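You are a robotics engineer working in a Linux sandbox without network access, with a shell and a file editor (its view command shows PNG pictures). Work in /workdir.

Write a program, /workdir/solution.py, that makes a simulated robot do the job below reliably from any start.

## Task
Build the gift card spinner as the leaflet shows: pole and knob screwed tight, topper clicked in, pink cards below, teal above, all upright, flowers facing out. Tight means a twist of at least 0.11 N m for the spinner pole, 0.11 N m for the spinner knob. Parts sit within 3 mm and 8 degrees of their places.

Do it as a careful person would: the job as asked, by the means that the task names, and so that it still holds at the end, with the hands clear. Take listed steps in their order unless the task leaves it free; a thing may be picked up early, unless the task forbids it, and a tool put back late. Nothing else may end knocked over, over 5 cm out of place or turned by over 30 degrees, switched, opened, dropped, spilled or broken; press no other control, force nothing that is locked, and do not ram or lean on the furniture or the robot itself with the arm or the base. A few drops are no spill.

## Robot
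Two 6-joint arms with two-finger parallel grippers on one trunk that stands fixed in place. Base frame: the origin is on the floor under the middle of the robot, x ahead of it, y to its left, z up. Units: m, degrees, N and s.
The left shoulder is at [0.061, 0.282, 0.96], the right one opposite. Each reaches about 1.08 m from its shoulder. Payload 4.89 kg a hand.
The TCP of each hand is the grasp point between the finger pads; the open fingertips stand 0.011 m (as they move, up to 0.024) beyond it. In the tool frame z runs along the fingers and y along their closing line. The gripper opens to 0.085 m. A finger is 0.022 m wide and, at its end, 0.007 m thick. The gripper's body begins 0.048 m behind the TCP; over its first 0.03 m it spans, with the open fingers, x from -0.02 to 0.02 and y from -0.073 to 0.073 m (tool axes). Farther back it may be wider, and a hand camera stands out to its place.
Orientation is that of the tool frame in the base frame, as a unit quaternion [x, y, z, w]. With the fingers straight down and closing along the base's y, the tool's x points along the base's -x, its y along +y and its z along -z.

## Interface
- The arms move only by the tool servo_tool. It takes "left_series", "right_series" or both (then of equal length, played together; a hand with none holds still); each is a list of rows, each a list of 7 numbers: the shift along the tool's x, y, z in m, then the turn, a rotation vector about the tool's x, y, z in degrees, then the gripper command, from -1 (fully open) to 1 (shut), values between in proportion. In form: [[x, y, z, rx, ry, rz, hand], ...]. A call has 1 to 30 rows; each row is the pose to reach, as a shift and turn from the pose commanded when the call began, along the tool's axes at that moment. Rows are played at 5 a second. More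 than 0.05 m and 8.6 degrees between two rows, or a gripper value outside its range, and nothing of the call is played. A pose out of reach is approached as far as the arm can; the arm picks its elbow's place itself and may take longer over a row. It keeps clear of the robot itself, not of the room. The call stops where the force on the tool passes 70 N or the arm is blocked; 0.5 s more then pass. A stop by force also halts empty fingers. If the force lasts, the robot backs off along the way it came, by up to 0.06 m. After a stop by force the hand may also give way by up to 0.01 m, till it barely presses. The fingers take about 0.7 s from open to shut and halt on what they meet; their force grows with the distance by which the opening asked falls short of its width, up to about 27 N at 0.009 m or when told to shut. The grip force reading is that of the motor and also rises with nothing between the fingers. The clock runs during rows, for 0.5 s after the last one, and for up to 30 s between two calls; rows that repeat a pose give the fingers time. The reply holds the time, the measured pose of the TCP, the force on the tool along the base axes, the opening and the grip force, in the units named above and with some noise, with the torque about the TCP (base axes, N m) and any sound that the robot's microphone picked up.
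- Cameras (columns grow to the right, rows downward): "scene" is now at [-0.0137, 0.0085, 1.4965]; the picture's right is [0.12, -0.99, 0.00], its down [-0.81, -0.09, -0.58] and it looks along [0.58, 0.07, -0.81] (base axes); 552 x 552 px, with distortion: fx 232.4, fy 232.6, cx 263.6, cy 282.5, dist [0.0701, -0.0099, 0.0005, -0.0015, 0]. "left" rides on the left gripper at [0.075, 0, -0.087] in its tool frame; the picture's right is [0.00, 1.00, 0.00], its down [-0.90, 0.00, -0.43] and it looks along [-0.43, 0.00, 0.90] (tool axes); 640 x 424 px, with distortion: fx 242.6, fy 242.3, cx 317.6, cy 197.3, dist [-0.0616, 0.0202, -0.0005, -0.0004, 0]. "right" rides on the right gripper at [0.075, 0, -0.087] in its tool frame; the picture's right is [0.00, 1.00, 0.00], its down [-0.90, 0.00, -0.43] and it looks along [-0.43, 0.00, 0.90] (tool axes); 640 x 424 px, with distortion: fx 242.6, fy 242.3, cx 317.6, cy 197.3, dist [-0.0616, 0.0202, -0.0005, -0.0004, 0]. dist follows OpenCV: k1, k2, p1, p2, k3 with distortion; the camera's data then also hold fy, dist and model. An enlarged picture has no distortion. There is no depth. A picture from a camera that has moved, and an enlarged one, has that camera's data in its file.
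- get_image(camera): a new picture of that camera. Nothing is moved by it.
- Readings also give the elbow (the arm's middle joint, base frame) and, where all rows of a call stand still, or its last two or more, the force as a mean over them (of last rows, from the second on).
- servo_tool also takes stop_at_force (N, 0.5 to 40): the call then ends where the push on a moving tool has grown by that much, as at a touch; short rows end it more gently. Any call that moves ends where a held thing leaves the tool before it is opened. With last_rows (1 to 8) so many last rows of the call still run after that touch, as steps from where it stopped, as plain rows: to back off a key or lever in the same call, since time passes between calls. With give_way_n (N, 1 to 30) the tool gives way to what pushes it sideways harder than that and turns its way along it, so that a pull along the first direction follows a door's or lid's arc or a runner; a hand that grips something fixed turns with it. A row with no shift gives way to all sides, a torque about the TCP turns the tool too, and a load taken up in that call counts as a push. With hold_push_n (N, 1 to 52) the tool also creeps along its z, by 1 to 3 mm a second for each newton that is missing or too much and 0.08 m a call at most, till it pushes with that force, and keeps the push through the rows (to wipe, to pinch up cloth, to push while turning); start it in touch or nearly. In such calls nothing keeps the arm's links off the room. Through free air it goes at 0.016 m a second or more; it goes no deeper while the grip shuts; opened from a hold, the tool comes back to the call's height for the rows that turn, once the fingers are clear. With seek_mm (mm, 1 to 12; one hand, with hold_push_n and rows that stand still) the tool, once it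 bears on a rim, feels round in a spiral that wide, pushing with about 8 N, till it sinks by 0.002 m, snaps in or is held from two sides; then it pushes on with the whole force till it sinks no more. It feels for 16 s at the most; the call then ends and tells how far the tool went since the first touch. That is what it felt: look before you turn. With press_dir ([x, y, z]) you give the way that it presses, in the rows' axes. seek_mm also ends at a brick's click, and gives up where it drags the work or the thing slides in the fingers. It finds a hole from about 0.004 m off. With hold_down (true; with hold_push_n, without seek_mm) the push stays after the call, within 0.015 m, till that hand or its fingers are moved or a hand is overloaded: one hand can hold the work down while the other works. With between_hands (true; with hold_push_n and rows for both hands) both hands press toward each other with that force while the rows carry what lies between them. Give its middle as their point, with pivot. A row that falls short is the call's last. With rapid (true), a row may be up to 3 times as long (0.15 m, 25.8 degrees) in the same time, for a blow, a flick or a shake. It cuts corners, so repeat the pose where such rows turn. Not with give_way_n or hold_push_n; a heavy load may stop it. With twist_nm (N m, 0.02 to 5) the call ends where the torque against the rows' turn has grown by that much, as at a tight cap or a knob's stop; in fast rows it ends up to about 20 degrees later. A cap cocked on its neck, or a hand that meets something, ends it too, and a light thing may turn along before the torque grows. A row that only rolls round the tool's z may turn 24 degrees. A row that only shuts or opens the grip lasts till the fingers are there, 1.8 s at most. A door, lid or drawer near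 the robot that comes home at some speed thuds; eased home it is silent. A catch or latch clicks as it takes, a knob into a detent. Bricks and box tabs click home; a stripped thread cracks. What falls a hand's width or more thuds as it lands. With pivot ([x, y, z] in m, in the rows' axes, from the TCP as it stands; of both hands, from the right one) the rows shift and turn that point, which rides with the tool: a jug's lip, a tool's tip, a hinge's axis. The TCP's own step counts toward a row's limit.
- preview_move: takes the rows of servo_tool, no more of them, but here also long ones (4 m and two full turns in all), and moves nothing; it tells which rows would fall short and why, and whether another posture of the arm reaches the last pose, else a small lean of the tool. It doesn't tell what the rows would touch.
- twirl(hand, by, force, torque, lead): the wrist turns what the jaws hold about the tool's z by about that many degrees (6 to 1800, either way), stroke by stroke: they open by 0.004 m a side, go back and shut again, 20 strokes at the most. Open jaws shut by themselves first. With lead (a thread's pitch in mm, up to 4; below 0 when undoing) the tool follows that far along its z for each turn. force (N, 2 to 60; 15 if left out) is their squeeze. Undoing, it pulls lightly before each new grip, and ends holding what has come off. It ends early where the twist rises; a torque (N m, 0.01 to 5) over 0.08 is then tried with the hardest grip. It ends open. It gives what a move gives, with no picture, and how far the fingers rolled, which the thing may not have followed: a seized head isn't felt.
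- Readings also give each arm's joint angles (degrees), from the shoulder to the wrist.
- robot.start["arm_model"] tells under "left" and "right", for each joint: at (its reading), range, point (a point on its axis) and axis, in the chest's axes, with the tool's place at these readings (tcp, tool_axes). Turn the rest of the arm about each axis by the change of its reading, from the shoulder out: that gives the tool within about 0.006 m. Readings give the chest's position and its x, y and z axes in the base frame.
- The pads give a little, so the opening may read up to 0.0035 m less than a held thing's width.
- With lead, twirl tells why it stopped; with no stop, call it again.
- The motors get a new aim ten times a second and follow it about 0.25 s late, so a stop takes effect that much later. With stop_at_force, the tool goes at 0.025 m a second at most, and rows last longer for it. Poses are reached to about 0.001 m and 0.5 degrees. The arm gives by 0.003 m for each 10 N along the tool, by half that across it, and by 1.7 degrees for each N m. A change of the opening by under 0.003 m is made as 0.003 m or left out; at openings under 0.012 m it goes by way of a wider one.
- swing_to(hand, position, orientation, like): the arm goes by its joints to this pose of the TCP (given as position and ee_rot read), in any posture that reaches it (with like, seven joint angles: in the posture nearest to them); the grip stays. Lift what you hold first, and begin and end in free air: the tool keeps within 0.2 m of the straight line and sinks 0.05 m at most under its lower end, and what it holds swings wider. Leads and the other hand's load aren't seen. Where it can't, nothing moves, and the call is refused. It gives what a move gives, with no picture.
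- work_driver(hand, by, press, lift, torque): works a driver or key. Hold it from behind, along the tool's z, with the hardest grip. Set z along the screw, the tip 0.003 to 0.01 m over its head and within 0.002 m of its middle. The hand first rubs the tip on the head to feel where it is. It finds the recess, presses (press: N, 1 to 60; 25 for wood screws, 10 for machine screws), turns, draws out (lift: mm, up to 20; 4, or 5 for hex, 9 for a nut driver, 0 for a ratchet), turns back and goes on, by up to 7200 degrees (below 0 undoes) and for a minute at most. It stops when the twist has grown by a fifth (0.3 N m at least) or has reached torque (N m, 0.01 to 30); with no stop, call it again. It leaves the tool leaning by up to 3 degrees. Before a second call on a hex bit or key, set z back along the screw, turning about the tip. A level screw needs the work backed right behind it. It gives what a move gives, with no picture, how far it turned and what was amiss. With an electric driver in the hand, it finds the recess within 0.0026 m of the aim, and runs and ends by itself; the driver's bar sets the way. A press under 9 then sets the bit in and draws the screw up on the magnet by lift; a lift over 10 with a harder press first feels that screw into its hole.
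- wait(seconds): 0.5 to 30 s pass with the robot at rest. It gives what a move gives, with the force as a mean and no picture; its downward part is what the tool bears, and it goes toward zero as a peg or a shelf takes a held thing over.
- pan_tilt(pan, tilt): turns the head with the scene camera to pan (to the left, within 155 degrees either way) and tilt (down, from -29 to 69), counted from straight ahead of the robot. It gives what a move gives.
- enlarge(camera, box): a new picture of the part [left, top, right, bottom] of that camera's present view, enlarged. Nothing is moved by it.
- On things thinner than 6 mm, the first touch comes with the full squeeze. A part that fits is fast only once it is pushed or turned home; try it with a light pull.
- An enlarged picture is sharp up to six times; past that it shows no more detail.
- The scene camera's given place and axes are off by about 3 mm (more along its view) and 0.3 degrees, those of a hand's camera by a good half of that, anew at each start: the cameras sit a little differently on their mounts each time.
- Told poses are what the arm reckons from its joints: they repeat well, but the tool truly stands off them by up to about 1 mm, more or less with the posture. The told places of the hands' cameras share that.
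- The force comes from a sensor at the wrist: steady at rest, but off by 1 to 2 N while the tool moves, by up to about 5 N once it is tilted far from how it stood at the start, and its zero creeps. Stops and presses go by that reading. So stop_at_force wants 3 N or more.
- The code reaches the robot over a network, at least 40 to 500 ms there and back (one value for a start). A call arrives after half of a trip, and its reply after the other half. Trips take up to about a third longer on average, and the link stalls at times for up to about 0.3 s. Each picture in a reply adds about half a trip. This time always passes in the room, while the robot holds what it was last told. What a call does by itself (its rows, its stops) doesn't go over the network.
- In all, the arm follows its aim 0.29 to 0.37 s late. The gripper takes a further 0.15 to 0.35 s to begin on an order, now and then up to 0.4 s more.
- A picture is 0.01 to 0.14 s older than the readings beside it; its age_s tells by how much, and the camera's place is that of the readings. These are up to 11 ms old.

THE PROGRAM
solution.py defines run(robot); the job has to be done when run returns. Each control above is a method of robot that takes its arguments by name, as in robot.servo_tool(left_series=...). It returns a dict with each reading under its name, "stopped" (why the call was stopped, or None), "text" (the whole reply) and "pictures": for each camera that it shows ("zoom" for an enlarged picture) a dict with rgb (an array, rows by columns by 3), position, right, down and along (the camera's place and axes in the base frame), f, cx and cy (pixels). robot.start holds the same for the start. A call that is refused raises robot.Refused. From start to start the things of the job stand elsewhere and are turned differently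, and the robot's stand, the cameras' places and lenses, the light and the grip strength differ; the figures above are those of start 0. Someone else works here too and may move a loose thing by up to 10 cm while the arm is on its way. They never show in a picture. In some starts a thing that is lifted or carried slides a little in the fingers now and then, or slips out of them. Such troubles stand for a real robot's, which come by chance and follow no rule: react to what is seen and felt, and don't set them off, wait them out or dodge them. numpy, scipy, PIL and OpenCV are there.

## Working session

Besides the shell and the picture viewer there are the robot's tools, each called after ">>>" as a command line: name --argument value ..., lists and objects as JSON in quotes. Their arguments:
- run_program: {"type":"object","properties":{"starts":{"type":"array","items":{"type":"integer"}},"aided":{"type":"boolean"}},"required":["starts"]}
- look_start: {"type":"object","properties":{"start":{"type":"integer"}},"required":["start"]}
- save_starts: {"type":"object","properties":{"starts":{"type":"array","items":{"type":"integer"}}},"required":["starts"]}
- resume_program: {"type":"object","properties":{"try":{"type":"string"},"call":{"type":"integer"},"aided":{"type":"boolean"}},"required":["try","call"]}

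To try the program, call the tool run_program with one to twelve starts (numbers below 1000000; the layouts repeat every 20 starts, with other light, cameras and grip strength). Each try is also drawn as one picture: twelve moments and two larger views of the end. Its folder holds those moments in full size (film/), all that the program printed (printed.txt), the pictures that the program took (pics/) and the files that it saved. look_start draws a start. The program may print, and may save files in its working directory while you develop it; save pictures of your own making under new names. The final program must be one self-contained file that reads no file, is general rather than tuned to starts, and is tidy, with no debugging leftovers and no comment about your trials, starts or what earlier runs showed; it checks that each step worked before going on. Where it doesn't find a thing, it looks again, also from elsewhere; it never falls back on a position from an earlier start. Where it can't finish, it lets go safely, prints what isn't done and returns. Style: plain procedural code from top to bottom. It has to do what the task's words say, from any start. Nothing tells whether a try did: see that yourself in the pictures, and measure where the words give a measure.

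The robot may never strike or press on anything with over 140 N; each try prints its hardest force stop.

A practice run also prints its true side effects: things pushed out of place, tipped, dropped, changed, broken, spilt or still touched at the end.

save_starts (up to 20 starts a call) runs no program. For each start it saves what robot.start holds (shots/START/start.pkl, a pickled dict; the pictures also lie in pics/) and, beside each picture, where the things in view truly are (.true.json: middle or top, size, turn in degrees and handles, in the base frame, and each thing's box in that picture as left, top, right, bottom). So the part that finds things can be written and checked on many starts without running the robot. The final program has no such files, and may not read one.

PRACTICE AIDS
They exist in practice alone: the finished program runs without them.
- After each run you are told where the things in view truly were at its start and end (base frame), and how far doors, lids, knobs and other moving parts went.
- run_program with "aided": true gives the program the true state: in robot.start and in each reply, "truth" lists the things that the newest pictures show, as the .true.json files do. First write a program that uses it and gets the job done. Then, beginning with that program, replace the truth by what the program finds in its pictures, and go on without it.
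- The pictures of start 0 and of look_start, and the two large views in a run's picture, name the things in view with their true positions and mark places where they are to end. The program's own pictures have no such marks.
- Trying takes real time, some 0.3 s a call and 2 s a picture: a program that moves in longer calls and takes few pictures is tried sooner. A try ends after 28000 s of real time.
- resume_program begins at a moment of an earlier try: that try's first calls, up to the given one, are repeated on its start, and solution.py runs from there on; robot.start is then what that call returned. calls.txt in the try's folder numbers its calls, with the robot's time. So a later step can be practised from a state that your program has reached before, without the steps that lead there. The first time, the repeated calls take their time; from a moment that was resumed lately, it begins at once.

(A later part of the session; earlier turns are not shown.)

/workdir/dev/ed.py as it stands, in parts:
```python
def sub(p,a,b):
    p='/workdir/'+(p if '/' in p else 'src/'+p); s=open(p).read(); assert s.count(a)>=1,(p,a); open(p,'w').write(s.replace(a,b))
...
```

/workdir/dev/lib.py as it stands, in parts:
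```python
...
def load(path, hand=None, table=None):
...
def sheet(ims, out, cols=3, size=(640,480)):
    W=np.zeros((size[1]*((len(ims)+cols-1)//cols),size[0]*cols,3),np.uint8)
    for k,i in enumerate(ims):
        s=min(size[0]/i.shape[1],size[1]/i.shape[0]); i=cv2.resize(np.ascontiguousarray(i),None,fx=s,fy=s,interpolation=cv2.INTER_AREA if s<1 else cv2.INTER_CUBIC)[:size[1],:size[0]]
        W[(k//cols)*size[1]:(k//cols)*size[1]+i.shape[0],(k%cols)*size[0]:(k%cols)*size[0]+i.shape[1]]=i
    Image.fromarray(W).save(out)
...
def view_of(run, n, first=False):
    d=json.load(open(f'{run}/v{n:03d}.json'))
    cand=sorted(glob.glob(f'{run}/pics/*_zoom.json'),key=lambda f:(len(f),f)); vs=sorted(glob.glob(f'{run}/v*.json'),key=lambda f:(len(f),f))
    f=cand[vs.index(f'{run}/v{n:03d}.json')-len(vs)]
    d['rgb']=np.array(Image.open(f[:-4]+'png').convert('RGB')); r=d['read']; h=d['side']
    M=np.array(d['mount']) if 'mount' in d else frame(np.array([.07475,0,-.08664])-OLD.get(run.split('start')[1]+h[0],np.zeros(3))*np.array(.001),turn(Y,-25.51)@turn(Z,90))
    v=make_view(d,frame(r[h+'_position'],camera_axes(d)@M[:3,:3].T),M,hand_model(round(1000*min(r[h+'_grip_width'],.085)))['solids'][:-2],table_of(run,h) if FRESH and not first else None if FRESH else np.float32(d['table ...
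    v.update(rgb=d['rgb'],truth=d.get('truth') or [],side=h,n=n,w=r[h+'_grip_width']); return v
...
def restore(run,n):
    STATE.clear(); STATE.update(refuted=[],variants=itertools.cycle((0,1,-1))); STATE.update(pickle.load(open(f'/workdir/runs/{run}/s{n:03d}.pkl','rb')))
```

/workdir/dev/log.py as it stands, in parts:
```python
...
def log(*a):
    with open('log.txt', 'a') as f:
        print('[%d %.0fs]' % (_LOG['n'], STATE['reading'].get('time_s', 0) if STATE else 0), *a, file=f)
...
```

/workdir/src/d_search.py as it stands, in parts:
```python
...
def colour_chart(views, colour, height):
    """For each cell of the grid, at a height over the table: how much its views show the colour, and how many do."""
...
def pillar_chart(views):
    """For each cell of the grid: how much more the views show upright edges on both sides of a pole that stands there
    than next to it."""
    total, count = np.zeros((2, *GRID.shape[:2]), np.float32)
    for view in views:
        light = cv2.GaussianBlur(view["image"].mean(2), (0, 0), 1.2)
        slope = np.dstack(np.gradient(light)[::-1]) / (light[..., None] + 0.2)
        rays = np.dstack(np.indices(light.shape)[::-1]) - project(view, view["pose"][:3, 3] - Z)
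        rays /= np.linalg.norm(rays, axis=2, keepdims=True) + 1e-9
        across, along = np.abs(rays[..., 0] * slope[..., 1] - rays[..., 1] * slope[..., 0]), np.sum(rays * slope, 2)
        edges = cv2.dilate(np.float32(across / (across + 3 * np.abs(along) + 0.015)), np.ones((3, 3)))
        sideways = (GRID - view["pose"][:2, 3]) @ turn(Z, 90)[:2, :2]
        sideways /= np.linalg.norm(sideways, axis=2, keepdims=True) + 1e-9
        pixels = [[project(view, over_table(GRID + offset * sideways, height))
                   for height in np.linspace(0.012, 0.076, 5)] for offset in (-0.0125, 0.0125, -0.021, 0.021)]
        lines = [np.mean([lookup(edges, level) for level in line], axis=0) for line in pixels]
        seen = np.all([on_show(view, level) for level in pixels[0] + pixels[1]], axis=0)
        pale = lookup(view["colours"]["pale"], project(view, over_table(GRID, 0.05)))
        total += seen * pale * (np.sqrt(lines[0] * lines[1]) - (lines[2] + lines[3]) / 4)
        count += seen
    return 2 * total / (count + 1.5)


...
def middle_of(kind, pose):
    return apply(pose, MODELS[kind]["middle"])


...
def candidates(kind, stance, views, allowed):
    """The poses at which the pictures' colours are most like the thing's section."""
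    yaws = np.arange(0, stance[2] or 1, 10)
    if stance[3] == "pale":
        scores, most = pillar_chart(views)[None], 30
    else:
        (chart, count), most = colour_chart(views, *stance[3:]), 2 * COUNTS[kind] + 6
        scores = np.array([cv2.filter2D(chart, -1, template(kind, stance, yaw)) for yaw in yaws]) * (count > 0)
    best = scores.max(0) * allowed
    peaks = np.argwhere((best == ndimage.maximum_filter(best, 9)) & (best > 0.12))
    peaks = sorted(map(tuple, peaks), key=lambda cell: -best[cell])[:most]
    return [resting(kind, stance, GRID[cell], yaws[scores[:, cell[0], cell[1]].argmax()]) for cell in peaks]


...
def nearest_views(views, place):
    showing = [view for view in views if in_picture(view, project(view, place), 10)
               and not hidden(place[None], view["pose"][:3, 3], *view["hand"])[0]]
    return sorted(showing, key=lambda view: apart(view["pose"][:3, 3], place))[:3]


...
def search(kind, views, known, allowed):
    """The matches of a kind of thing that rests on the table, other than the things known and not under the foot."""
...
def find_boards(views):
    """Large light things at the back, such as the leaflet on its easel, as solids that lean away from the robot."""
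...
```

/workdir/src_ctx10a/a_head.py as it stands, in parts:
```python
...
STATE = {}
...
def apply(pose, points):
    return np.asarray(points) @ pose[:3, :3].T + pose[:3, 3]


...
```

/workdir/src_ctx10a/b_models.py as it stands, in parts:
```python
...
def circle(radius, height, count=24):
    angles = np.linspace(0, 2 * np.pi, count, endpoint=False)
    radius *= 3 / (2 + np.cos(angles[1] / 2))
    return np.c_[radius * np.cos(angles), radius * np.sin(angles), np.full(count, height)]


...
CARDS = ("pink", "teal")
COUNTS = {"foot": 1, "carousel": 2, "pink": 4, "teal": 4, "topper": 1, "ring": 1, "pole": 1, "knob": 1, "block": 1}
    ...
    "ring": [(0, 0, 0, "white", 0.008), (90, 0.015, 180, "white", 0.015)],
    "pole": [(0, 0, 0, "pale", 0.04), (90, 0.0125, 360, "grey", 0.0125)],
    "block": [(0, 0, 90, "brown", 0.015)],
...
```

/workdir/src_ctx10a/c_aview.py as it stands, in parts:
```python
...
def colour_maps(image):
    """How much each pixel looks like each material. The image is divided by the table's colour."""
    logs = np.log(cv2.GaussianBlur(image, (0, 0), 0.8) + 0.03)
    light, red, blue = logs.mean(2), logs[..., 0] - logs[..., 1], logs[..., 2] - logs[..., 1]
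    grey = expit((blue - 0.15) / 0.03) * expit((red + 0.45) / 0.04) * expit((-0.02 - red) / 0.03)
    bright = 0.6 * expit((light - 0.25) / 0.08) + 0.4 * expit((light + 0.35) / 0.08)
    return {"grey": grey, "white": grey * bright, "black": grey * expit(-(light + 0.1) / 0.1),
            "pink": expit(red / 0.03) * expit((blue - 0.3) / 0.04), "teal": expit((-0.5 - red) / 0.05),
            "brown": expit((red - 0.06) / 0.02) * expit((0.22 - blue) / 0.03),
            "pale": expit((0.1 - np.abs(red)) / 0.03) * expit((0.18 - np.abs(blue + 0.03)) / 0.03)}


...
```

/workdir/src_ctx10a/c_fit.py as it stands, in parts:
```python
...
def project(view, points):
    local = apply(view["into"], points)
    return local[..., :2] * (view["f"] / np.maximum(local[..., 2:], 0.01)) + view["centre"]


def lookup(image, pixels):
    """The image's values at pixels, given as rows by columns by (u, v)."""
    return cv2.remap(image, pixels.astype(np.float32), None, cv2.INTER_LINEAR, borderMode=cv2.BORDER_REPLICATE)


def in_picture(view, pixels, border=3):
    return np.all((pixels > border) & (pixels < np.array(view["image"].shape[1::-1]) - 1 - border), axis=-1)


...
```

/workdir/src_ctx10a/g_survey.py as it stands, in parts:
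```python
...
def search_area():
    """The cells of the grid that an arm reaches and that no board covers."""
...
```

```bash
cd /workdir && sed -n '457,470p' runs/024_start126/log.txt | cut -c1-900 | head -14; ls runs/024_start126/film | tr '\n' ' '; python3 - <<'EOF'
exec(open('/workdir/dev/lib.py').read())
ims=[]
for run,ns in (('024_start124',(532,544)),('024_start115',None)):
    R='/workdir/runs/'+run
    vs=[int(f[-8:-5]) for f in sorted(glob.glob(R+'/v???.json'))]
    if ns is None: vs=vs[-40:]
    else: vs=[v for v in vs if 532<=v<=554]
    views=[view_of(R,v) for v in vs[-14:]]
    tr=np.array([t['centre'] for v in views for t in v['truth'] if t['name']=='spinner pole'][-1]); print(tr)
    for v in nearest_views(views,tr)[:2]:
        im=v['rgb'].copy(); u=project(v,tr); cv2.circle(im,(int(u[0]),int(u[1])),40,(0,255,0),1); ims.append(im[::-1,::-1])
sheet(ims,'/workdir/m.png',2,(640,424))
EOF
```

```text
[598 1632s] CARRY teal loose right (0.6381 -0.0386 0.7610 y83.4 p0.0) -> table (0.6161 -0.1679 0.7610 y105.0 p0.0) cost 35.0
[601 1670s]    reply servo_tool ['stops so far: 1, the hardest at 70 N', 'stopped in row 11 (right hand): the force on the tool passed its limit at 70 N (the readings are from after the stop)'] 
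[601 1670s]   FOLLOW 29 (0.7087 -0.1701 1.0790 y25.2 p0.1) (0.6381 -0.0386 0.7772 y83.4 p0.0) at (0.6457 -0.0321 0.8167 y84.1 p6.3) time_s: 1670.0 | left_position: [0.4207, 0.5, 1.0803] | left_ee_rot: [0.002, 1.0, 0.001, -0.003] | left_contact_force: [-0.3, 0.0, 0.2] | left_mean force: [-0.14, 0.17, 0.01] | left_moment: [0.02, -0.03, -0.03] | left_grip_width: 0.0848 | left_gripper_force: 0.0 | left_joint angles: [-33.6, -19.9, 0.0, 115.3, 95.2, 90.2, -33.8] | left_elbow: [-0.0571, 0.334, 1.36] | right_position: [0.6457, -0.0321, 0.8167] | right_ee_rot: [-0.67, 0.74, 0.014, 0.061] | right_contact_force: [-1.4, 1.8, 6.8] | right_mean force: [-4.7, 6.0, 69.33] | right_moment: [-0.04, -0.17, 0.03] | right_grip_width: 0.072 | right_gripper_force: 0.1 | right_joint angles: [21.1, 37.7, 0.0, 91.9, 135.5, 86.0, -63.0] | right_elbow: [0.2998, -0.32, 1.296] | right joints allow a turn about the to
[601 1670s] TROUBLE next_step the right hand was stopped: stopped in row 11 (right hand): the force on the tool passed its limit at 70 N (the readings are from after the stop); the commanded pose is now the measured one
[602 1671s]    reply servo_tool ['stops so far: 1, the hardest at 70 N'] 
[603 1672s]    reply servo_tool ['stops so far: 1, the hardest at 70 N'] 
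[604 1676s]    reply servo_tool ['stops so far: 1, the hardest at 70 N'] 
[604 1676s] CARRY teal loose right (0.6381 -0.0386 0.7610 y83.4 p0.0) -> table (0.6161 -0.1679 0.7610 y105.0 p0.0) cost 35.0
[605 1699s]    reply servo_tool ['stops so far: 1, the hardest at 70 N'] 
[606 1704s]    reply servo_tool ['stops so far: 2, the hardest at 71 N', 'stopped in row 18 (right hand): the force on the tool passed its limit at 71 N (the readings are from after the stop)'] 
[606 1704s]   FOLLOW 16 (0.6448 -0.0322 0.9049 y84.0 p5.1) (0.6381 -0.0386 0.7772 y83.4 p0.0) at (0.6461 -0.0327 0.8163 y84.1 p6.5) time_s: 1703.6 | left_position: [0.4207, 0.4999, 1.0804] | left_ee_rot: [0.002, 1.0, 0.001, -0.003] | left_contact_force: [0.0, -0.1, 0.7] | left_mean force: [-0.39, -0.25, 0.22] | left_moment: [0.0, 0.01, -0.02] | left_grip_width: 0.0848 | left_gripper_force: 0.0 | left_joint angles: [-33.6, -19.9, 0.0, 115.3, 95.2, 90.2, -33.8] | left_elbow: [-0.0571, 0.334, 1.36] | right_position: [0.6461, -0.0327, 0.8163] | right_ee_rot: [-0.67, 0.74, 0.015, 0.063] | right_contact_force: [-2.7, 0.1, 6.6] | right_mean force: [-4.51, 5.28, 69.19] | right_moment: [0.13, -0.29, 0.02] | right_grip_width: 0.072 | right_gripper_force: 0.1 | right_joint angles: [21.0, 37.7, 0.0, 92.1, 136.0, 85.8, -63.1] | right_elbow: [0.3, -0.3201, 1.2958] | right joints allow a turn about the
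[606 1704s] TROUBLE next_step the right hand was stopped: stopped in row 18 (right hand): the force on the tool passed its limit at 71 N (the readings are from after the stop); the commanded pose is now the measured one
[607 1705s]    reply servo_tool ['stops so far: 2, the hardest at 71 N'] 
[608 1706s]    reply servo_tool ['stops so far: 2, the hardest at 71 N'] 
00_0s.png 01_39s.png 02_116s.png 03_167s.png 04_234s.png 05_386s.png 06_620s.png 07_953s.png 08_1168s.png 09_1367s.png 10_1699s.png 11_1909s.png [ 0.557 -0.034  0.752]
[0.498 0.384 0.753]
```

View /workdir/m.png

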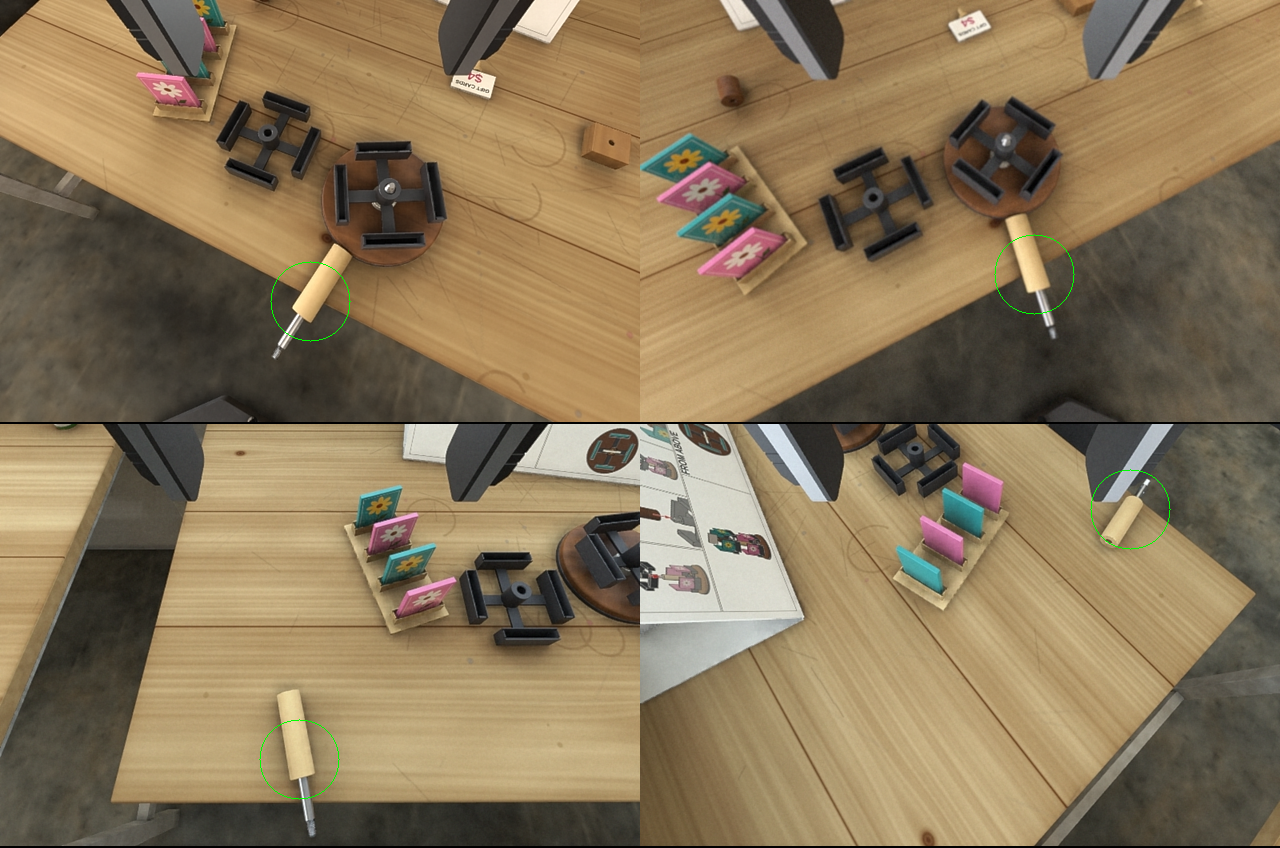

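View /workdir/runs/024_start126/film.png

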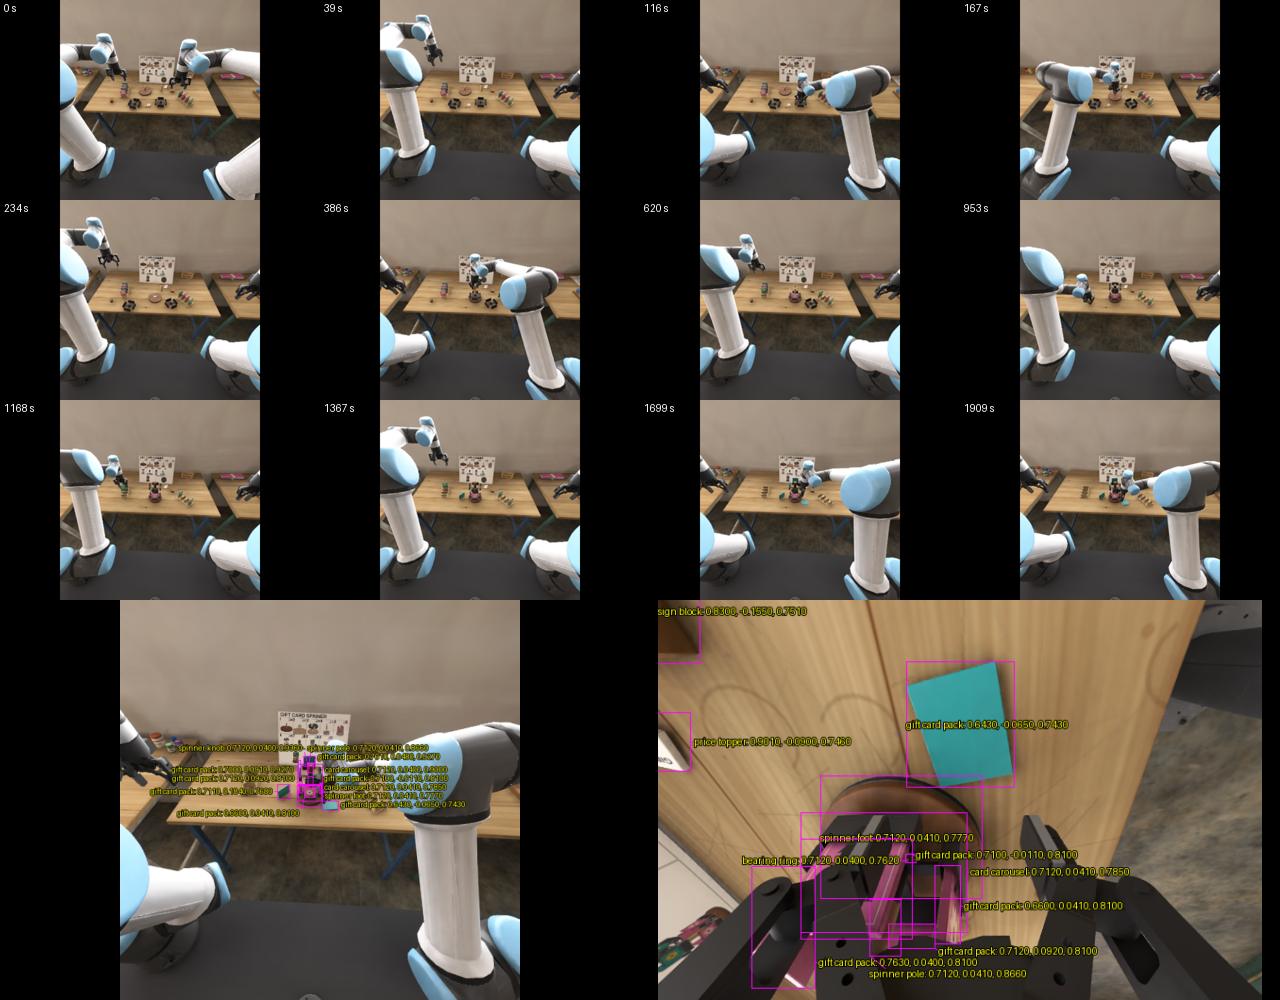

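```bash
cd /workdir && cat runs/02[0-4]*/log.txt runs/01[5-9]*/log.txt | grep -o "stopped in row [0-9]* ([a-z]* hand): [a-zA-Z ]*" | sed 's/.*hand): //' | sort | uniq -c; for f in runs/02[12]*/log.txt runs/01[5-7]*/log.txt; do grep -B1 "TROUBLE.*\(left the\|no longer\|slipp\|leav\)" $f | grep FOLLOW | sed "s|^|$(echo $f | cut -d/ -f2) |" | cut -d'|' -f1 | cut -c1-175; done; echo; grep -n "DROP\|TROUBLE\|STRAY\|DRAG\|CARRY" runs/024_start118/log.txt | sed -n '/DROP pink/,/CARRY carousel/p' | cut -c1-200
```

```text
   1232 TOUCH
     19 it sank and bears again
      1 the force on the tool changed by as much as was asked
     26 the force on the tool passed its limit at 
     85 the held thing left the tool
021_start77 [174 482s]   FOLLOW 15 (0.6473 -0.3589 0.8729 y0.9 p10.3) (0.6922 -0.0309 0.8794 y30.5 p10.3) at (0.6521 -0.3274 0.8944 y3.8 p9.9) time_s: 481.7 
021_start87 [47 138s]   FOLLOW 14 (0.9558 0.1676 0.8069 y0.2 p10.2) (0.7003 0.1690 0.7967 y-29.8 p10.2) at (0.9431 0.1671 0.8254 y-1.4 p10.4) time_s: 138.1 
021_start87 [126 330s]   FOLLOW 13 (0.6195 -0.2034 0.8151 y8.3 p-0.1) (0.6860 -0.0224 0.8659 y30.0 p-0.1) at (0.6219 -0.1953 0.8815 y8.8 p0.1) time_s: 330.1 
021_start87 [393 1308s]   FOLLOW 32 (0.5839 -0.3705 0.8688 y-13.6 p0.1) (0.7095 -0.0686 0.9952 y117.6 p0.1) at (0.6545 -0.2013 1.0091 y59.7 p-0.1) time_s: 1308.1 
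022_start101 [145 468s]   FOLLOW 23 (0.6210 0.4705 0.8726 y16.9 p10.0) (0.6840 0.1304 0.8792 y-90.2 p10.0) at (0.6592 0.2576 0.8934 y-50.4 p9.9) time_s: 467.9 
022_start103 [161 409s]   FOLLOW 4 (0.7666 -0.2041 0.8307 y-0.3 p-0.1) (0.7666 -0.2041 0.8466 y-0.3 p-0.1) at (0.7665 -0.2040 0.8466 y-0.3 p-0.1) time_s: 408.7 
022_start98 [369 1111s]   FOLLOW 31 (0.8599 -0.3375 0.8680 y-14.8 p-0.4) (0.6379 0.1031 0.9943 y113.0 p-0.4) at (0.6605 0.0552 1.0102 y99.7 p-0.3) time_s: 1110.7 
015_start0 [80 194s]   FOLLOW 4 (0.7335 0.2727 0.7830 y15.3 p-0.1) (0.7335 0.2727 0.7989 y15.3 p-0.1) at (0.7334 0.2726 0.7986 y15.4 p-0.1) time_s: 194.1 
015_start2 [246 619s]   FOLLOW 18 (0.7255 -0.1403 0.8154 y-1.4 p-0.5) (0.7286 0.0144 0.9814 y29.3 p-0.3) at (0.7246 -0.1411 0.9288 y-1.4 p0.0) time_s: 618.8 
015_start4 [216 607s]   FOLLOW 29 (0.7849 0.2573 0.8682 y17.9 p10.1) (0.6551 -0.0830 0.8805 y29.5 p10.1) at (0.6924 0.0108 1.0311 y26.5 p10.1) time_s: 607.1 
015_start4 [273 732s]   FOLLOW 46 (0.6988 0.2291 0.8679 y18.5 p-9.9) (0.6539 -0.0835 0.8794 y-150.5 p-9.8) at (0.6749 0.0581 1.0288 y-74.4 p-10.4) time_s: 732.1 
016_start37 [276 864s]   FOLLOW 36 (0.7323 0.3379 0.8688 y4.8 p-0.3) (0.7828 0.0208 0.9950 y-152.1 p-0.3) at (0.7550 0.1983 1.0097 y-64.3 p-0.3) time_s: 864.1 
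016_start39 [93 204s]   FOLLOW 19 (0.6347 0.2695 0.8159 y10.4 p-0.1) (0.7114 0.0412 0.8659 y-60.0 p-0.1) at (0.6343 0.2705 0.8807 y10.4 p0.0) time_s: 204.1 
016_start4 [394 1168s]   FOLLOW 11 (0.9036 -0.1248 0.7932 y2.8 p-0.5) (0.7523 -0.2353 0.7905 y30.0 p-0.5) at (0.8703 -0.1486 0.8055 y8.3 p-0.2) time_s: 1168.1 
017_start47 [496 1507s]   FOLLOW 23 (0.7033 0.3634 0.8687 y23.7 p0.0) (0.6542 0.0209 0.9949 y-54.8 p0.0) at (0.6674 0.1188 1.0104 y-32.5 p-0.1) time_s: 1506.7 

219:[247 666s] DROP pink (0.7513 -0.1610 0.8942 y37.1 p9.6) axis [array([0.622, 0.15 ])]
220:[248 667s] TROUBLE next_step forced drop
234:[286 753s]   STRAY pink [280, 282, 284, 286] [ 0.801 -0.21   0.76 ] [([0.792, -0.226, 0.758], 89, 0.61), ([0.792, -0.226, 0.757], 89, 0.61)] true {((0.791, -0.226, 0.756), 90)}
236:[286 753s] DRAG pink (0.7842 -0.1890 0.7574 x-168.4 t89.7/-78) 5.0 right (0.7922 -0.2263 0.7839 y90.0 p0.0) [-0.0122  0.0689  0.    ]
256:[318 832s] CARRY pink loose right (0.7897 -0.1744 0.7636 y-49.9 p-20.0) -> table (0.5807 -0.0331 0.7636 y45.0 p-20.0) cost 35.2
264:[327 875s] TROUBLE next_step the jaws read 0.048 m on the pink
278:[367 964s]   STRAY pink [361, 363, 365, 367] [ 0.801 -0.183  0.76 ] [([0.797, -0.203, 0.756], 89, 0.41), ([0.797, -0.203, 0.756], 89, 0.41)] true {((0.795, -0.203, 0.755), 90)}
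281:[367 964s] DRAG pink (0.7823 -0.1678 0.7560 x21.7 t89.9/-68) 4.1 right (0.7967 -0.2031 0.7830 y90.0 p0.0) [-0.0122  0.0689  0.    ]
302:[399 1043s] CARRY pink loose right (0.8139 -0.1999 0.7610 y-54.1 p0.0) -> table (0.6271 -0.0071 0.7610 y30.0 p0.0) cost 23.3
308:[406 1083s] TROUBLE next_step the fingers do not get round the pink: stopped in row 3 (right hand): the force on the tool changed by as much as was asked; the commanded pose now lies on the row's 
309:[409 1087s] CARRY pink loose right (0.7850 -0.1578 0.7636 y-42.4 p-20.0) -> table (0.5807 -0.0331 0.7636 y45.0 p-20.0) cost 39.8
316:[417 1110s] TROUBLE next_step the jaws read 0.060 m on the pink
329:[456 1198s]   STRAY pink [450, 452, 454, 456] [ 0.792 -0.156  0.76 ] [([0.798, -0.178, 0.756], 89, 0.42), ([0.798, -0.179, 0.756], 89, 0.42)] true {((0.797, -0.178, 0.754), 90)}
332:[456 1198s] DRAG pink (0.8181 -0.2107 0.7556 x32.9 t89.8/122) 2.9 right (0.7977 -0.1785 0.7827 y90.0 p0.0) [-0.0122  0.0689  0.    ]
352:[497 1304s]   STRAY pink [491, 493, 495, 497] [ 0.792 -0.147  0.76 ] [([0.799, -0.166, 0.755], 89, 0.65)] true {((0.798, -0.166, 0.754), 90)}
354:[497 1304s] DRAG pink (0.8244 -0.1947 0.7544 x-137.7 t89.7/132) 3.2 right (0.7990 -0.1662 0.7809 y90.0 p0.0) [-0.0122  0.0689  0.    ]
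374:[538 1412s]   STRAY pink [532, 534, 536, 538] [ 0.792 -0.129  0.76 ] [([0.8, -0.147, 0.754], 89, 0.66), ([0.8, -0.147, 0.755], 89, 0.66)] true {((0.799, -0.146, 0.754), 90)}
382:[542 1426s] TROUBLE next_step the pink is not seen on the spinner
396:[580 1511s]   STRAY pink [574, 576, 578, 580] [ 0.792 -0.129  0.76 ] [([0.8, -0.147, 0.755], 89, 0.64), ([0.8, -0.147, 0.755], 89, 0.64)] true {((0.799, -0.146, 0.754), 90)}
404:[584 1524s] TROUBLE next_step the pink is not seen on the spinner
419:[613 1580s] CARRY pink loose right (0.7780 -0.1330 0.7610 y-29.7 p0.0) -> table (0.5789 -0.0349 0.7610 y30.0 p0.0) cost 28.0
435:[629 1636s] CARRY pink loose left (0.5747 -0.0373 0.7635 y30.0 p40.0) -> table (0.5784 0.3541 0.8188 y1.2 p-50.0) cost 11.2
439:[635 1655s] CARRY pink loose right (0.6208 -0.0094 0.7635 y30.2 p-40.0) -> SPINNER (0.6555 0.0863 0.8428 y119.0 p50.0) cost 8.1
463:[656 1701s] CARRY carousel loose right (0.6847 -0.1611 0.7789 y-3.0 p0.0) -> SPINNER (0.6203 0.1512 0.9219 y30.4 p0.0) cost 2.3
```

```bash
cd /workdir && grep -n "DROP\|TROUBLE\|STRAY\|DRAG\|CARRY\|search carousel" runs/024_start125/log.txt | sed -n '/DROP/,$p' | cut -c1-235 | (head -9; echo ...; tail -12)
```

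```text
48:[71 192s] DROP carousel (0.5765 -0.1147 0.8815 y30.0 p-0.3) axis [array([ 0.577, -0.114])]
49:[72 195s] TROUBLE next_step forced drop
66:[101 260s]   search carousel v79-101 [([0.658, 0.002, 0.757], 0.18, '103'), ([0.727, 0.13, 0.757], 0.16, '103'), ([0.447, 0.081, 0.798], 0.16, '186')]
67:[110 295s]   STRAY carousel [104, 106, 108, 110] [ 0.54  -0.129  0.784] [([0.568, -0.123, 0.821], 54, 0.46), ([0.568, -0.123, 0.821], 54, 0.46)] true {((0.568, -0.124, 0.82), 54)}
68:[110 295s]   search carousel v79-110 [([0.727, 0.13, 0.757], 0.16, '103'), ([0.447, 0.081, 0.798], 0.16, '186'), ([0.359, 0.655, 0.757], 0.16, '616')]
85:[137 380s]   search carousel v79-137 [([0.657, 0.002, 0.757], 0.17, '103'), ([0.727, 0.131, 0.757], 0.17, '104'), ([0.359, 0.655, 0.757], 0.15, '616')]
86:[146 416s]   STRAY carousel [140, 142, 144, 146] [ 0.54  -0.129  0.784] [([0.568, -0.123, 0.821], 54, 0.46), ([0.568, -0.123, 0.821], 54, 0.46)] true {((0.568, -0.124, 0.82), 54)}
87:[146 416s]   search carousel v79-146 [([0.657, 0.002, 0.757], 0.17, '103'), ([0.727, 0.131, 0.757], 0.17, '104'), ([0.359, 0.655, 0.757], 0.15, '616')]
104:[173 499s]   search carousel v79-173 [([0.992, -0.681, 0.798], 0.18, '701'), ([0.976, 0.605, 0.798], 0.17, '614'), ([1.025, 0.619, 0.757], 0.17, '652')]
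...
636:[1144 3772s] CARRY carousel held right (0.5739 -0.1080 0.8180 y30.0 p-0.1) -> SPINNER (0.5785 -0.1125 0.8052 y0.1 p0.9) cost 1.4
681:[1163 3837s] CARRY pole loose right (0.6926 -0.2875 0.8259 y0.0 p0.0) -> SPINNER (0.5697 -0.1115 0.8889 y30.0 p0.0) cost 1.3
687:[1173 3863s] DROP pole (0.6798 -0.2687 0.9276 y3.5 p0.3) axis [array([ 0.57 , -0.112])]
688:[1174 3865s] TROUBLE next_step forced drop
705:[1203 3932s] CARRY pole loose right (0.6920 -0.2872 0.8259 y0.0 p0.0) -> SPINNER (0.5688 -0.1104 0.8889 y30.0 p0.0) cost 1.3
736:[1233 4116s] CARRY pink loose left (0.5691 0.2648 0.8214 y31.3 p10.0) -> SPINNER (0.6222 -0.1109 0.8454 y180.0 p10.0) cost 2.9
761:[1254 4168s] CARRY pink loose left (0.6487 0.3111 0.8214 y30.8 p10.0) -> SPINNER (0.5662 -0.0594 0.8454 y-89.2 p10.0) cost 3.2
785:[1274 4215s] CARRY pink loose right (0.7139 -0.4696 0.8214 y27.8 p10.0) -> SPINNER (0.5152 -0.1152 0.8454 y1.7 p10.0) cost 3.1
820:[1299 4273s] CARRY pink loose right (0.7548 -0.4489 0.8214 y27.3 p10.0) -> SPINNER (0.5718 -0.1646 0.8454 y92.4 p10.0) cost 2.9
845:[1318 4314s] DRAG carousel (0.9772 -0.6889 0.7985 x38.4 t90.0/38) 4.0 right (0.9823 -0.6784 0.8792 y0.0 p20.0) [-0.035   0.0606  0.    ]
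847:[1322 4326s] TROUBLE next_step the carousel is not where it was
885:    if _LOG['troubles'] > MOST_TROUBLES: raise RuntimeError('dev: too many troubles')
```

```bash
cd /workdir && cp -r src src_ctx10b && grep -n "DROP\|TROUBLE\|DRAG\|CARRY" runs/024_start125/log.txt | sed -n '/DROP/,$p' | cut -c1-175 | sed -n '7,17p'; cat > /tmp/e5.py <<'EOF'
exec(open('/workdir/dev/ed.py').read())
sub('src/b_models.py', '''    "pole": [(0, 0, 0, "pale", 0.04), (90, 0.0125, 360, "grey", 0.0125)],''',
 '''    "pole": [(0, 0, 0, "pale", 0.04), (90, 0.0125, 360, "pale", 0.0125), (90, 0.0125, 360, "grey", 0.0125)],''')
sub('src/c_aview.py', '''    return {"grey": grey, "white"''', '''    wood = expit((0.1 - np.abs(red)) / 0.03) * expit((0.18 - np.abs(blue + 0.03)) / 0.03)
    return {"grey": grey, "white"''')
sub('src/c_aview.py', '''            "pale": expit((0.1 - np.abs(red)) / 0.03) * expit((0.18 - np.abs(blue + 0.03)) / 0.03)}''',
 '''            "wood": wood, "pale": wood * expit((light - 0.1) / 0.15)}''')
sub('src/d_search.py', 'view["colours"]["pale"]', 'view["colours"]["wood"]')
sub('src/d_search.py', '''    if stance[3] == "pale":
''', '''    if kind == "pole" and stance[0] == 0:
''')
EOF
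grep -n '"pale"\]\|colours"\]' src/*.py | cut -c1-170; python3 /tmp/e5.py; cat > dev/t64.py <<'EOF'
# pole search on recorded surveys: t64.py run:n ...   (n = pickle number, 0 = first)
import re, os
exec(open('/workdir/dev/lib.py').read())
for arg in sys.argv[1:]:
    run, n = arg.split(':'); R = '/workdir/runs/' + run
    ps = sorted(int(f[-7:-4]) for f in glob.glob(R + '/s???.pkl')); n = int(n) or ps[0]
    restore(run, n)
    vs = [int(f[-8:-5]) for f in sorted(glob.glob(R + '/v???.json')) if n < int(f[-8:-5])][:10]
    views = [view_of(R, v) for v in vs]; STATE['boards'] = find_boards(views); STATE['refuted'] = []
    if n == ps[0]:
        later = pickle.load(open(R + '/s%03d.pkl' % ps[1], 'rb'))['things']
        STATE['things'] = [dict(t, state='loose') for t in later if t['kind'] in CARDS or t['kind'] in ('topper',)]
    STATE['things'] = [t for t in STATE['things'] if t['kind'] != 'pole']
    tr = [t for v in views for t in v['truth'] if t['name'] == 'spinner pole']
    if not tr: print(arg, 'no truth'); continue
    c = np.array(tr[0]['centre']); t0 = time.time()
    ms = sorted(search('pole', views, STATE['things'], search_area()), key=lambda m: -m['mark'])
    d = lambda m: np.linalg.norm(middle_of('pole', m['pose']) - c)
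    good = [m for m in ms if d(m) < .012]; bad = [m for m in ms if d(m) >= .012]
    f = lambda l: '%.2f' % l[0]['mark'] + ('U' if l[0]['pose'][2, 2] > .5 else 'L') + '(%.0f)' % (1000 * d(l[0])) if l else '-'
    print(arg, c, 'tilt', tr[0]['tilt'], 'true', f(good), 'false', f([m for m in bad if m['pose'][2, 2] > .5]), f([m for m in bad if m['pose'][2, 2] < .5]), '%.0fs' % (time.time() - t0), flush=True)
EOF
ls runs/024_start115/s*.pkl | tail -8 | cut -d/ -f3 | tr '\n' ' '; ls runs/024_start124/s*.pkl | tail -8 | cut -d/ -f3| tr '\n' ' '
```

```text
339:[626 1986s] CARRY carousel loose left (0.6281 0.1011 0.7789 y16.5 p0.0) -> SPINNER (0.5765 -0.1125 0.8069 y-60.0 p0.0) cost 2.1
341:[632 2025s] TROUBLE next_step the carousel is not where it was
361:[670 2127s] CARRY carousel loose right (0.4414 0.1109 0.7789 y16.7 p0.0) -> SPINNER (0.5771 -0.1131 0.8069 y30.0 p0.0) cost 2.1
363:[675 2167s] TROUBLE next_step the carousel is not where it was
421:[785 2507s] TROUBLE next_step not to be found: carousel
479:[896 2897s] TROUBLE next_step not to be found: carousel
537:[1007 3278s] TROUBLE next_step not to be found: carousel
595:[1118 3644s] CARRY carousel loose right (0.5403 0.1405 0.7789 y16.6 p0.0) -> SPINNER (0.5765 -0.1124 0.8069 y30.0 p0.0) cost 2.0
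635:[1142 3764s] TROUBLE next_step the carousel does not go in
636:[1144 3772s] CARRY carousel held right (0.5739 -0.1080 0.8180 y30.0 p-0.1) -> SPINNER (0.5785 -0.1125 0.8052 y0.1 p0.9) cost 1.4
681:[1163 3837s] CARRY pole loose right (0.6926 -0.2875 0.8259 y0.0 p0.0) -> SPINNER (0.5697 -0.1115 0.8889 y30.0 p0.0) cost 1.3
src/c_aview.py:27:    view["colours"] = colour_maps(view["image"])
src/c_fit.py:76:    likeness = sum(lookup(view["colours"][colour], pixels[0]) * (edges["colour"] == i)[:, None]
src/d_search.py:19:        total += seen * lookup(view["colours"][colour], pixels)
src/d_search.py:41:        pale = lookup(view["colours"]["pale"], project(view, over_table(GRID, 0.05)))
src/d_search.py:112:        shares.append(np.mean(lookup(view["colours"]["pale"], pixels[None])[0] * in_picture(view, pixels)))
src/d_search.py:194:        total += seen * lookup(view["colours"][colour], pixels)
s646.pkl s691.pkl s736.pkl s779.pkl s825.pkl s870.pkl s911.pkl s955.pkl s264.pkl s311.pkl s353.pkl s397.pkl s438.pkl s488.pkl s528.pkl s572.pkl 
```

```bash
cd /workdir && cp src_ctx10b/*.py src/ && cat > /tmp/e5.py <<'EOF'
exec(open('/workdir/dev/ed.py').read())
sub('src/b_models.py', '''    "pole": [(0, 0, 0, "pale", 0.04), (90, 0.0125, 360, "grey", 0.0125)],''',
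 '''    "pole": [(0, 0, 0, "pale", 0.04), (90, 0.0125, 360, "pale", 0.0125), (90, 0.0125, 360, "grey", 0.0125)],''')
sub('src/c_aview.py', '''    return {"grey": grey, "white"''', '''    pale = expit((0.1 - np.abs(red)) / 0.03) * expit((0.18 - np.abs(blue + 0.03)) / 0.03)
    return {"grey": grey, "white"''')
sub('src/c_aview.py', '''            "pale": expit((0.1 - np.abs(red)) / 0.03) * expit((0.18 - np.abs(blue + 0.03)) / 0.03)}''',
 '''            "pale": pale, "paler than the table": pale * expit((light - 0.1) / 0.15)}''')
sub('src/d_search.py', '''    if stance[3] == "pale":
        scores, most = pillar_chart(views)[None], 30
    else:
        (chart, count), most = colour_chart(views, *stance[3:]), 2 * COUNTS[kind] + 6
''', '''    if kind == "pole" and stance[0] == 0:
        scores, most = pillar_chart(views)[None], 30
    else:
        colour, most = "paler than the table" if stance[3] == "pale" else stance[3], 2 * COUNTS[kind] + 6
        chart, count = colour_chart(views, colour, stance[4])
''')
EOF
python3 /tmp/e5.py; export OMP_NUM_THREADS=1 OPENBLAS_NUM_THREADS=1; (python3 dev/t64.py 024_start115:825 024_start115:870 024_start115:911 024_start124:264 024_start124:311 024_start124:353 023_start112:234 023_start112:285 023_start113:240 > o1.txt 2>&1 &); python3 dev/t64.py 022_start100:0 022_start101:0 022_start102:0 022_start103:0 022_start104:0 022_start105:0 022_start106:0 022_start107:0 022_start108:0 022_start109:0 > o2.txt 2>&1; sleep 5; cat o1.txt o2.txt
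```

```text
024_start115:825 [0.498 0.384 0.753] tilt 90 true 0.48L(1) false 0.30U(255) 0.27L(338) 7s
024_start115:870 [0.498 0.384 0.753] tilt 90 true 0.45L(1) false 0.32U(266) 0.29L(338) 7s
024_start115:911 [0.498 0.384 0.753] tilt 90 true - false 0.32U(258) 0.26L(773) 7s
024_start124:264 [ 0.557 -0.034  0.752] tilt 90 true 0.44L(1) false 0.32U(302) 0.39L(47) 7s
024_start124:311 [ 0.557 -0.034  0.752] tilt 90 true 0.46L(1) false 0.32U(476) 0.39L(48) 7s
024_start124:353 [ 0.557 -0.034  0.752] tilt 90 true 0.47L(1) false 0.34U(205) 0.40L(47) 7s
023_start112:234 [ 0.817 -0.192  0.753] tilt 90 true 0.38L(2) false 0.29U(473) 0.24L(560) 7s
023_start112:285 [ 0.827 -0.26   0.752] tilt 90 true 0.37L(3) false 0.28U(62) 0.28L(443) 7s
023_start113:240 [0.849 0.101 0.753] tilt 90 true 0.43L(1) false 0.31U(367) 0.30L(83) 8s
022_start100:0 [ 0.844 -0.097  0.803] tilt 0 true 0.49U(1) false 0.30U(137) 0.31L(183) 8s
022_start101:0 [ 0.775 -0.01   0.803] tilt 0 true 0.50U(1) false 0.32U(473) 0.31L(367) 8s
022_start102:0 [ 0.838 -0.089  0.803] tilt 0 true 0.47U(1) false 0.35U(379) 0.31L(126) 8s
022_start103:0 [ 0.766 -0.204  0.803] tilt 0 true 0.47U(1) false 0.35U(376) 0.31L(329) 8s
022_start104:0 [ 0.84  -0.202  0.803] tilt 0 true 0.47U(2) false 0.34U(339) 0.33L(211) 8s
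022_start105:0 [ 0.692 -0.289  0.803] tilt 0 true 0.30U(7) false 0.30U(152) 0.30L(1020) 8s
022_start106:0 [ 0.827 -0.025  0.803] tilt 0 true 0.50U(1) false 0.29U(383) 0.34L(238) 8s
022_start107:0 [ 0.719 -0.232  0.803] tilt 0 true 0.45U(1) false 0.28U(128) 0.31L(425) 9s
022_start108:0 [ 0.787 -0.115  0.803] tilt 0 true 0.47U(1) false 0.34U(413) 0.32L(405) 8s
022_start109:0 [ 0.774 -0.175  0.803] tilt 0 true 0.47U(1) false 0.27U(264) 0.33L(341) 8s
```

```bash
cd /workdir && python3 - <<'EOF'
import glob,re,numpy as np,collections
T=collections.defaultdict(list);F=collections.defaultdict(list)
for f in glob.glob('runs/0[12][0-9]_*/log.txt'):
    if int(f[5:8])<17: continue
    L=open(f).read().split('\n')
    for i,l in enumerate(L):
        if ('CARRY' in l or 'DRAG' in l) and ' held ' not in l:
            for m in L[i+1:i+4]:
                r=re.search(r'fit loose (\w+) v\d+ .* t([\d.]+)/.* mark ([\d.]+)!? ?(true\[(.*)\])?',m)
                if r:
                    e=np.linalg.norm([float(x) for x in r.group(5).split()]) if r.group(5) else 999
                    k=r.group(1)+('L' if float(r.group(2))>30 else 'U')
                    (T if e<15 else F)[k].append(float(r.group(3))); break
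for k in sorted(T): print(k,len(T[k]),'true low',sorted(T[k])[:7],'median',np.median(T[k]),'| false',len(F[k]),sorted(F[k])[::-1][:9])
EOF
```

```text
carouselU 165 true low [0.21, 0.46, 0.47, 0.49, 0.51, 0.51, 0.52] median 0.55 | false 6 [0.2, 0.2, 0.18, 0.16, 0.15, 0.14]
footU 64 true low [0.42, 0.43, 0.52, 0.56, 0.57, 0.58, 0.59] median 0.63 | false 5 [0.13, 0.12, 0.11, 0.11, 0.11]
knobL 138 true low [0.52, 0.53, 0.53, 0.53, 0.55, 0.55, 0.57] median 0.71 | false 1 [0.13]
knobU 70 true low [0.59, 0.59, 0.61, 0.62, 0.62, 0.63, 0.63] median 0.685 | false 1 [0.13]
pinkL 38 true low [0.41, 0.47, 0.49, 0.49, 0.51, 0.52, 0.62] median 0.78 | false 0 []
pinkU 284 true low [0.25, 0.27, 0.27, 0.33, 0.34, 0.36, 0.45] median 0.66 | false 4 [0.59, 0.52, 0.33, 0.25]
poleL 18 true low [0.37, 0.38, 0.39, 0.39, 0.39, 0.4, 0.42] median 0.425 | false 15 [0.45, 0.42, 0.39, 0.39, 0.38, 0.37, 0.36, 0.29, 0.27]
poleU 94 true low [0.42, 0.45, 0.45, 0.45, 0.46, 0.46, 0.46] median 0.49 | false 41 [0.38, 0.33, 0.3, 0.29, 0.28, 0.27, 0.27, 0.27, 0.27]
ringL 3 true low [0.3, 0.32, 0.33] median 0.32 | false 6 [0.63, 0.34, 0.26, 0.26, 0.24, 0.14]
ringU 104 true low [0.56, 0.57, 0.57, 0.58, 0.58, 0.58, 0.58] median 0.62 | false 4 [0.11, 0.11, 0.11, 0.1]
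tealL 30 true low [0.46, 0.48, 0.48, 0.51, 0.56, 0.56, 0.57] median 0.685 | false 0 []
tealU 264 true low [0.32, 0.33, 0.34, 0.37, 0.46, 0.5, 0.51] median 0.68 | false 3 [0.27, 0.26, 0.19]
topperL 89 true low [0.54, 0.55, 0.55, 0.58, 0.58, 0.6, 0.6] median 0.7 | false 6 [0.46, 0.24, 0.23, 0.21, 0.21, 0.19]
```

```bash
cd /workdir && cat > /tmp/e6.py <<'EOF'
s=open('/workdir/dev/t64.py').read()
s=s.replace("    d = lambda m:", """    def shaft(m):
        near = nearest_views(views, middle_of('pole', m['pose'])); pts = apply(m['pose'], np.linspace(.088, .118, 6)[:, None] * Z)
        return [round(float(np.mean(lookup(v['colours']['pale'], project(v, pts)[None])[0] * in_picture(v, project(v, pts)))), 2) for v in near]
    d = lambda m:""").replace("(1000 * d(l[0])) if l", "(1000 * d(l[0])) + str(shaft(l[0])) if l").replace("print(arg, c, 'tilt', tr[0]['tilt'],", "print(arg,").replace(", '%.0fs' % (time.time() - t0)","")
open('/workdir/dev/t65.py','w').write(s)
EOF
python3 /tmp/e6.py; export OMP_NUM_THREADS=1 OPENBLAS_NUM_THREADS=1; (python3 dev/t65.py 024_start115:825 024_start115:870 024_start124:264 024_start124:311 023_start112:234 023_start112:285 023_start113:240 021_start77:0 021_start87:0 021_start88:0 > o1.txt 2>&1 &); python3 dev/t65.py 022_start100:0 022_start101:0 022_start102:0 022_start103:0 022_start104:0 022_start105:0 022_start106:0 022_start107:0 022_start108:0 022_start109:0 > o2.txt 2>&1; sleep 8; cat o1.txt o2.txt
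```

```text
024_start115:825 true 0.48L(1)[0.0, 0.0, 0.1] false 0.30U(255)[0.94, 0.16, 0.0] 0.27L(338)[0.0, 0.0, 0.0]
024_start115:870 true 0.45L(1)[0.0, 0.0, 0.11] false 0.32U(266)[0.03, 0.0, 0.0] 0.29L(338)[0.0, 0.0, 0.0]
024_start124:264 true 0.44L(1)[0.0, 0.0, 0.0] false 0.32U(302)[0.96, 0.16, 0.41] 0.39L(47)[0.09, 0.09, 0.55]
024_start124:311 true 0.46L(1)[0.0, 0.0, 0.0] false 0.32U(476)[0.9, 0.19, 0.23] 0.39L(48)[0.08, 0.09, 0.38]
023_start112:234 true 0.38L(2)[0.0, 0.01, 0.0] false 0.29U(473)[0.0, 0.87, 0.96] 0.24L(560)[0.08, 0.0]
023_start112:285 true 0.37L(3)[0.01, 0.17, 0.04] false 0.28U(62)[0.94, 0.89, 0.84] 0.28L(443)[0.0]
023_start113:240 true 0.43L(1)[0.0, 0.0, 0.01] false 0.31U(367)[0.91, 0.94, 0.0] 0.30L(83)[0.0, 0.0, 0.01]
021_start77:0 true 0.47U(3)[0.31, 0.46, 0.31] false 0.31U(441)[0.55, 0.44, 0.49] 0.35L(454)[0.0, 0.0, 0.0]
021_start87:0 true 0.47U(1)[0.0, 0.25, 0.23] false 0.30U(44)[0.35, 0.29, 0.92] 0.31L(349)[0.0, 0.0, 0.0]
021_start88:0 true 0.47U(1)[0.26, 0.57, 0.49] false 0.31U(411)[0.01, 0.92, 0.3] 0.31L(303)[0.0, 0.02, 0.0]
022_start100:0 true 0.49U(1)[0.46, 0.57, 0.54] false 0.30U(137)[0.96, 0.0, 0.0] 0.31L(183)[0.0, 0.0, 0.0]
022_start101:0 true 0.50U(1)[0.43, 0.33, 0.51] false 0.32U(473)[0.94, 0.0, 0.5] 0.31L(367)[0.0, 0.0, 0.0]
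022_start102:0 true 0.47U(1)[0.43, 0.42, 0.47] false 0.35U(379)[0.0, 0.01, 0.04] 0.31L(126)[0.0, 0.0, 0.0]
022_start103:0 true 0.47U(1)[0.08, 0.51, 0.49] false 0.35U(376)[0.92, 0.32, 0.0] 0.31L(329)[0.0, 0.0, 0.0]
022_start104:0 true 0.47U(2)[0.44, 0.47, 0.46] false 0.34U(339)[0.15, 0.18, 0.01] 0.33L(211)[0.0, 0.09, 0.0]
022_start105:0 true 0.30U(7)[0.73, 0.75, 0.13] false 0.30U(152)[0.08, 0.54] 0.30L(1020)[]
022_start106:0 true 0.50U(1)[0.48, 0.32, 0.49] false 0.29U(383)[0.92, 0.85, 0.02] 0.34L(238)[0.0, 0.0, 0.0]
022_start107:0 true 0.45U(1)[0.0, 0.26, 0.21] false 0.28U(128)[0.4, 0.9, 0.78] 0.31L(425)[0.0, 0.0, 0.0]
022_start108:0 true 0.47U(1)[0.16, 0.47, 0.46] false 0.34U(413)[0.61, 0.35, 0.0] 0.32L(405)[0.0, 0.0, 0.0]
022_start109:0 true 0.47U(1)[0.18, 0.46, 0.56] false 0.27U(264)[0.38, 0.94, 0.38] 0.33L(341)[0.0, 0.0, 0.0]
```

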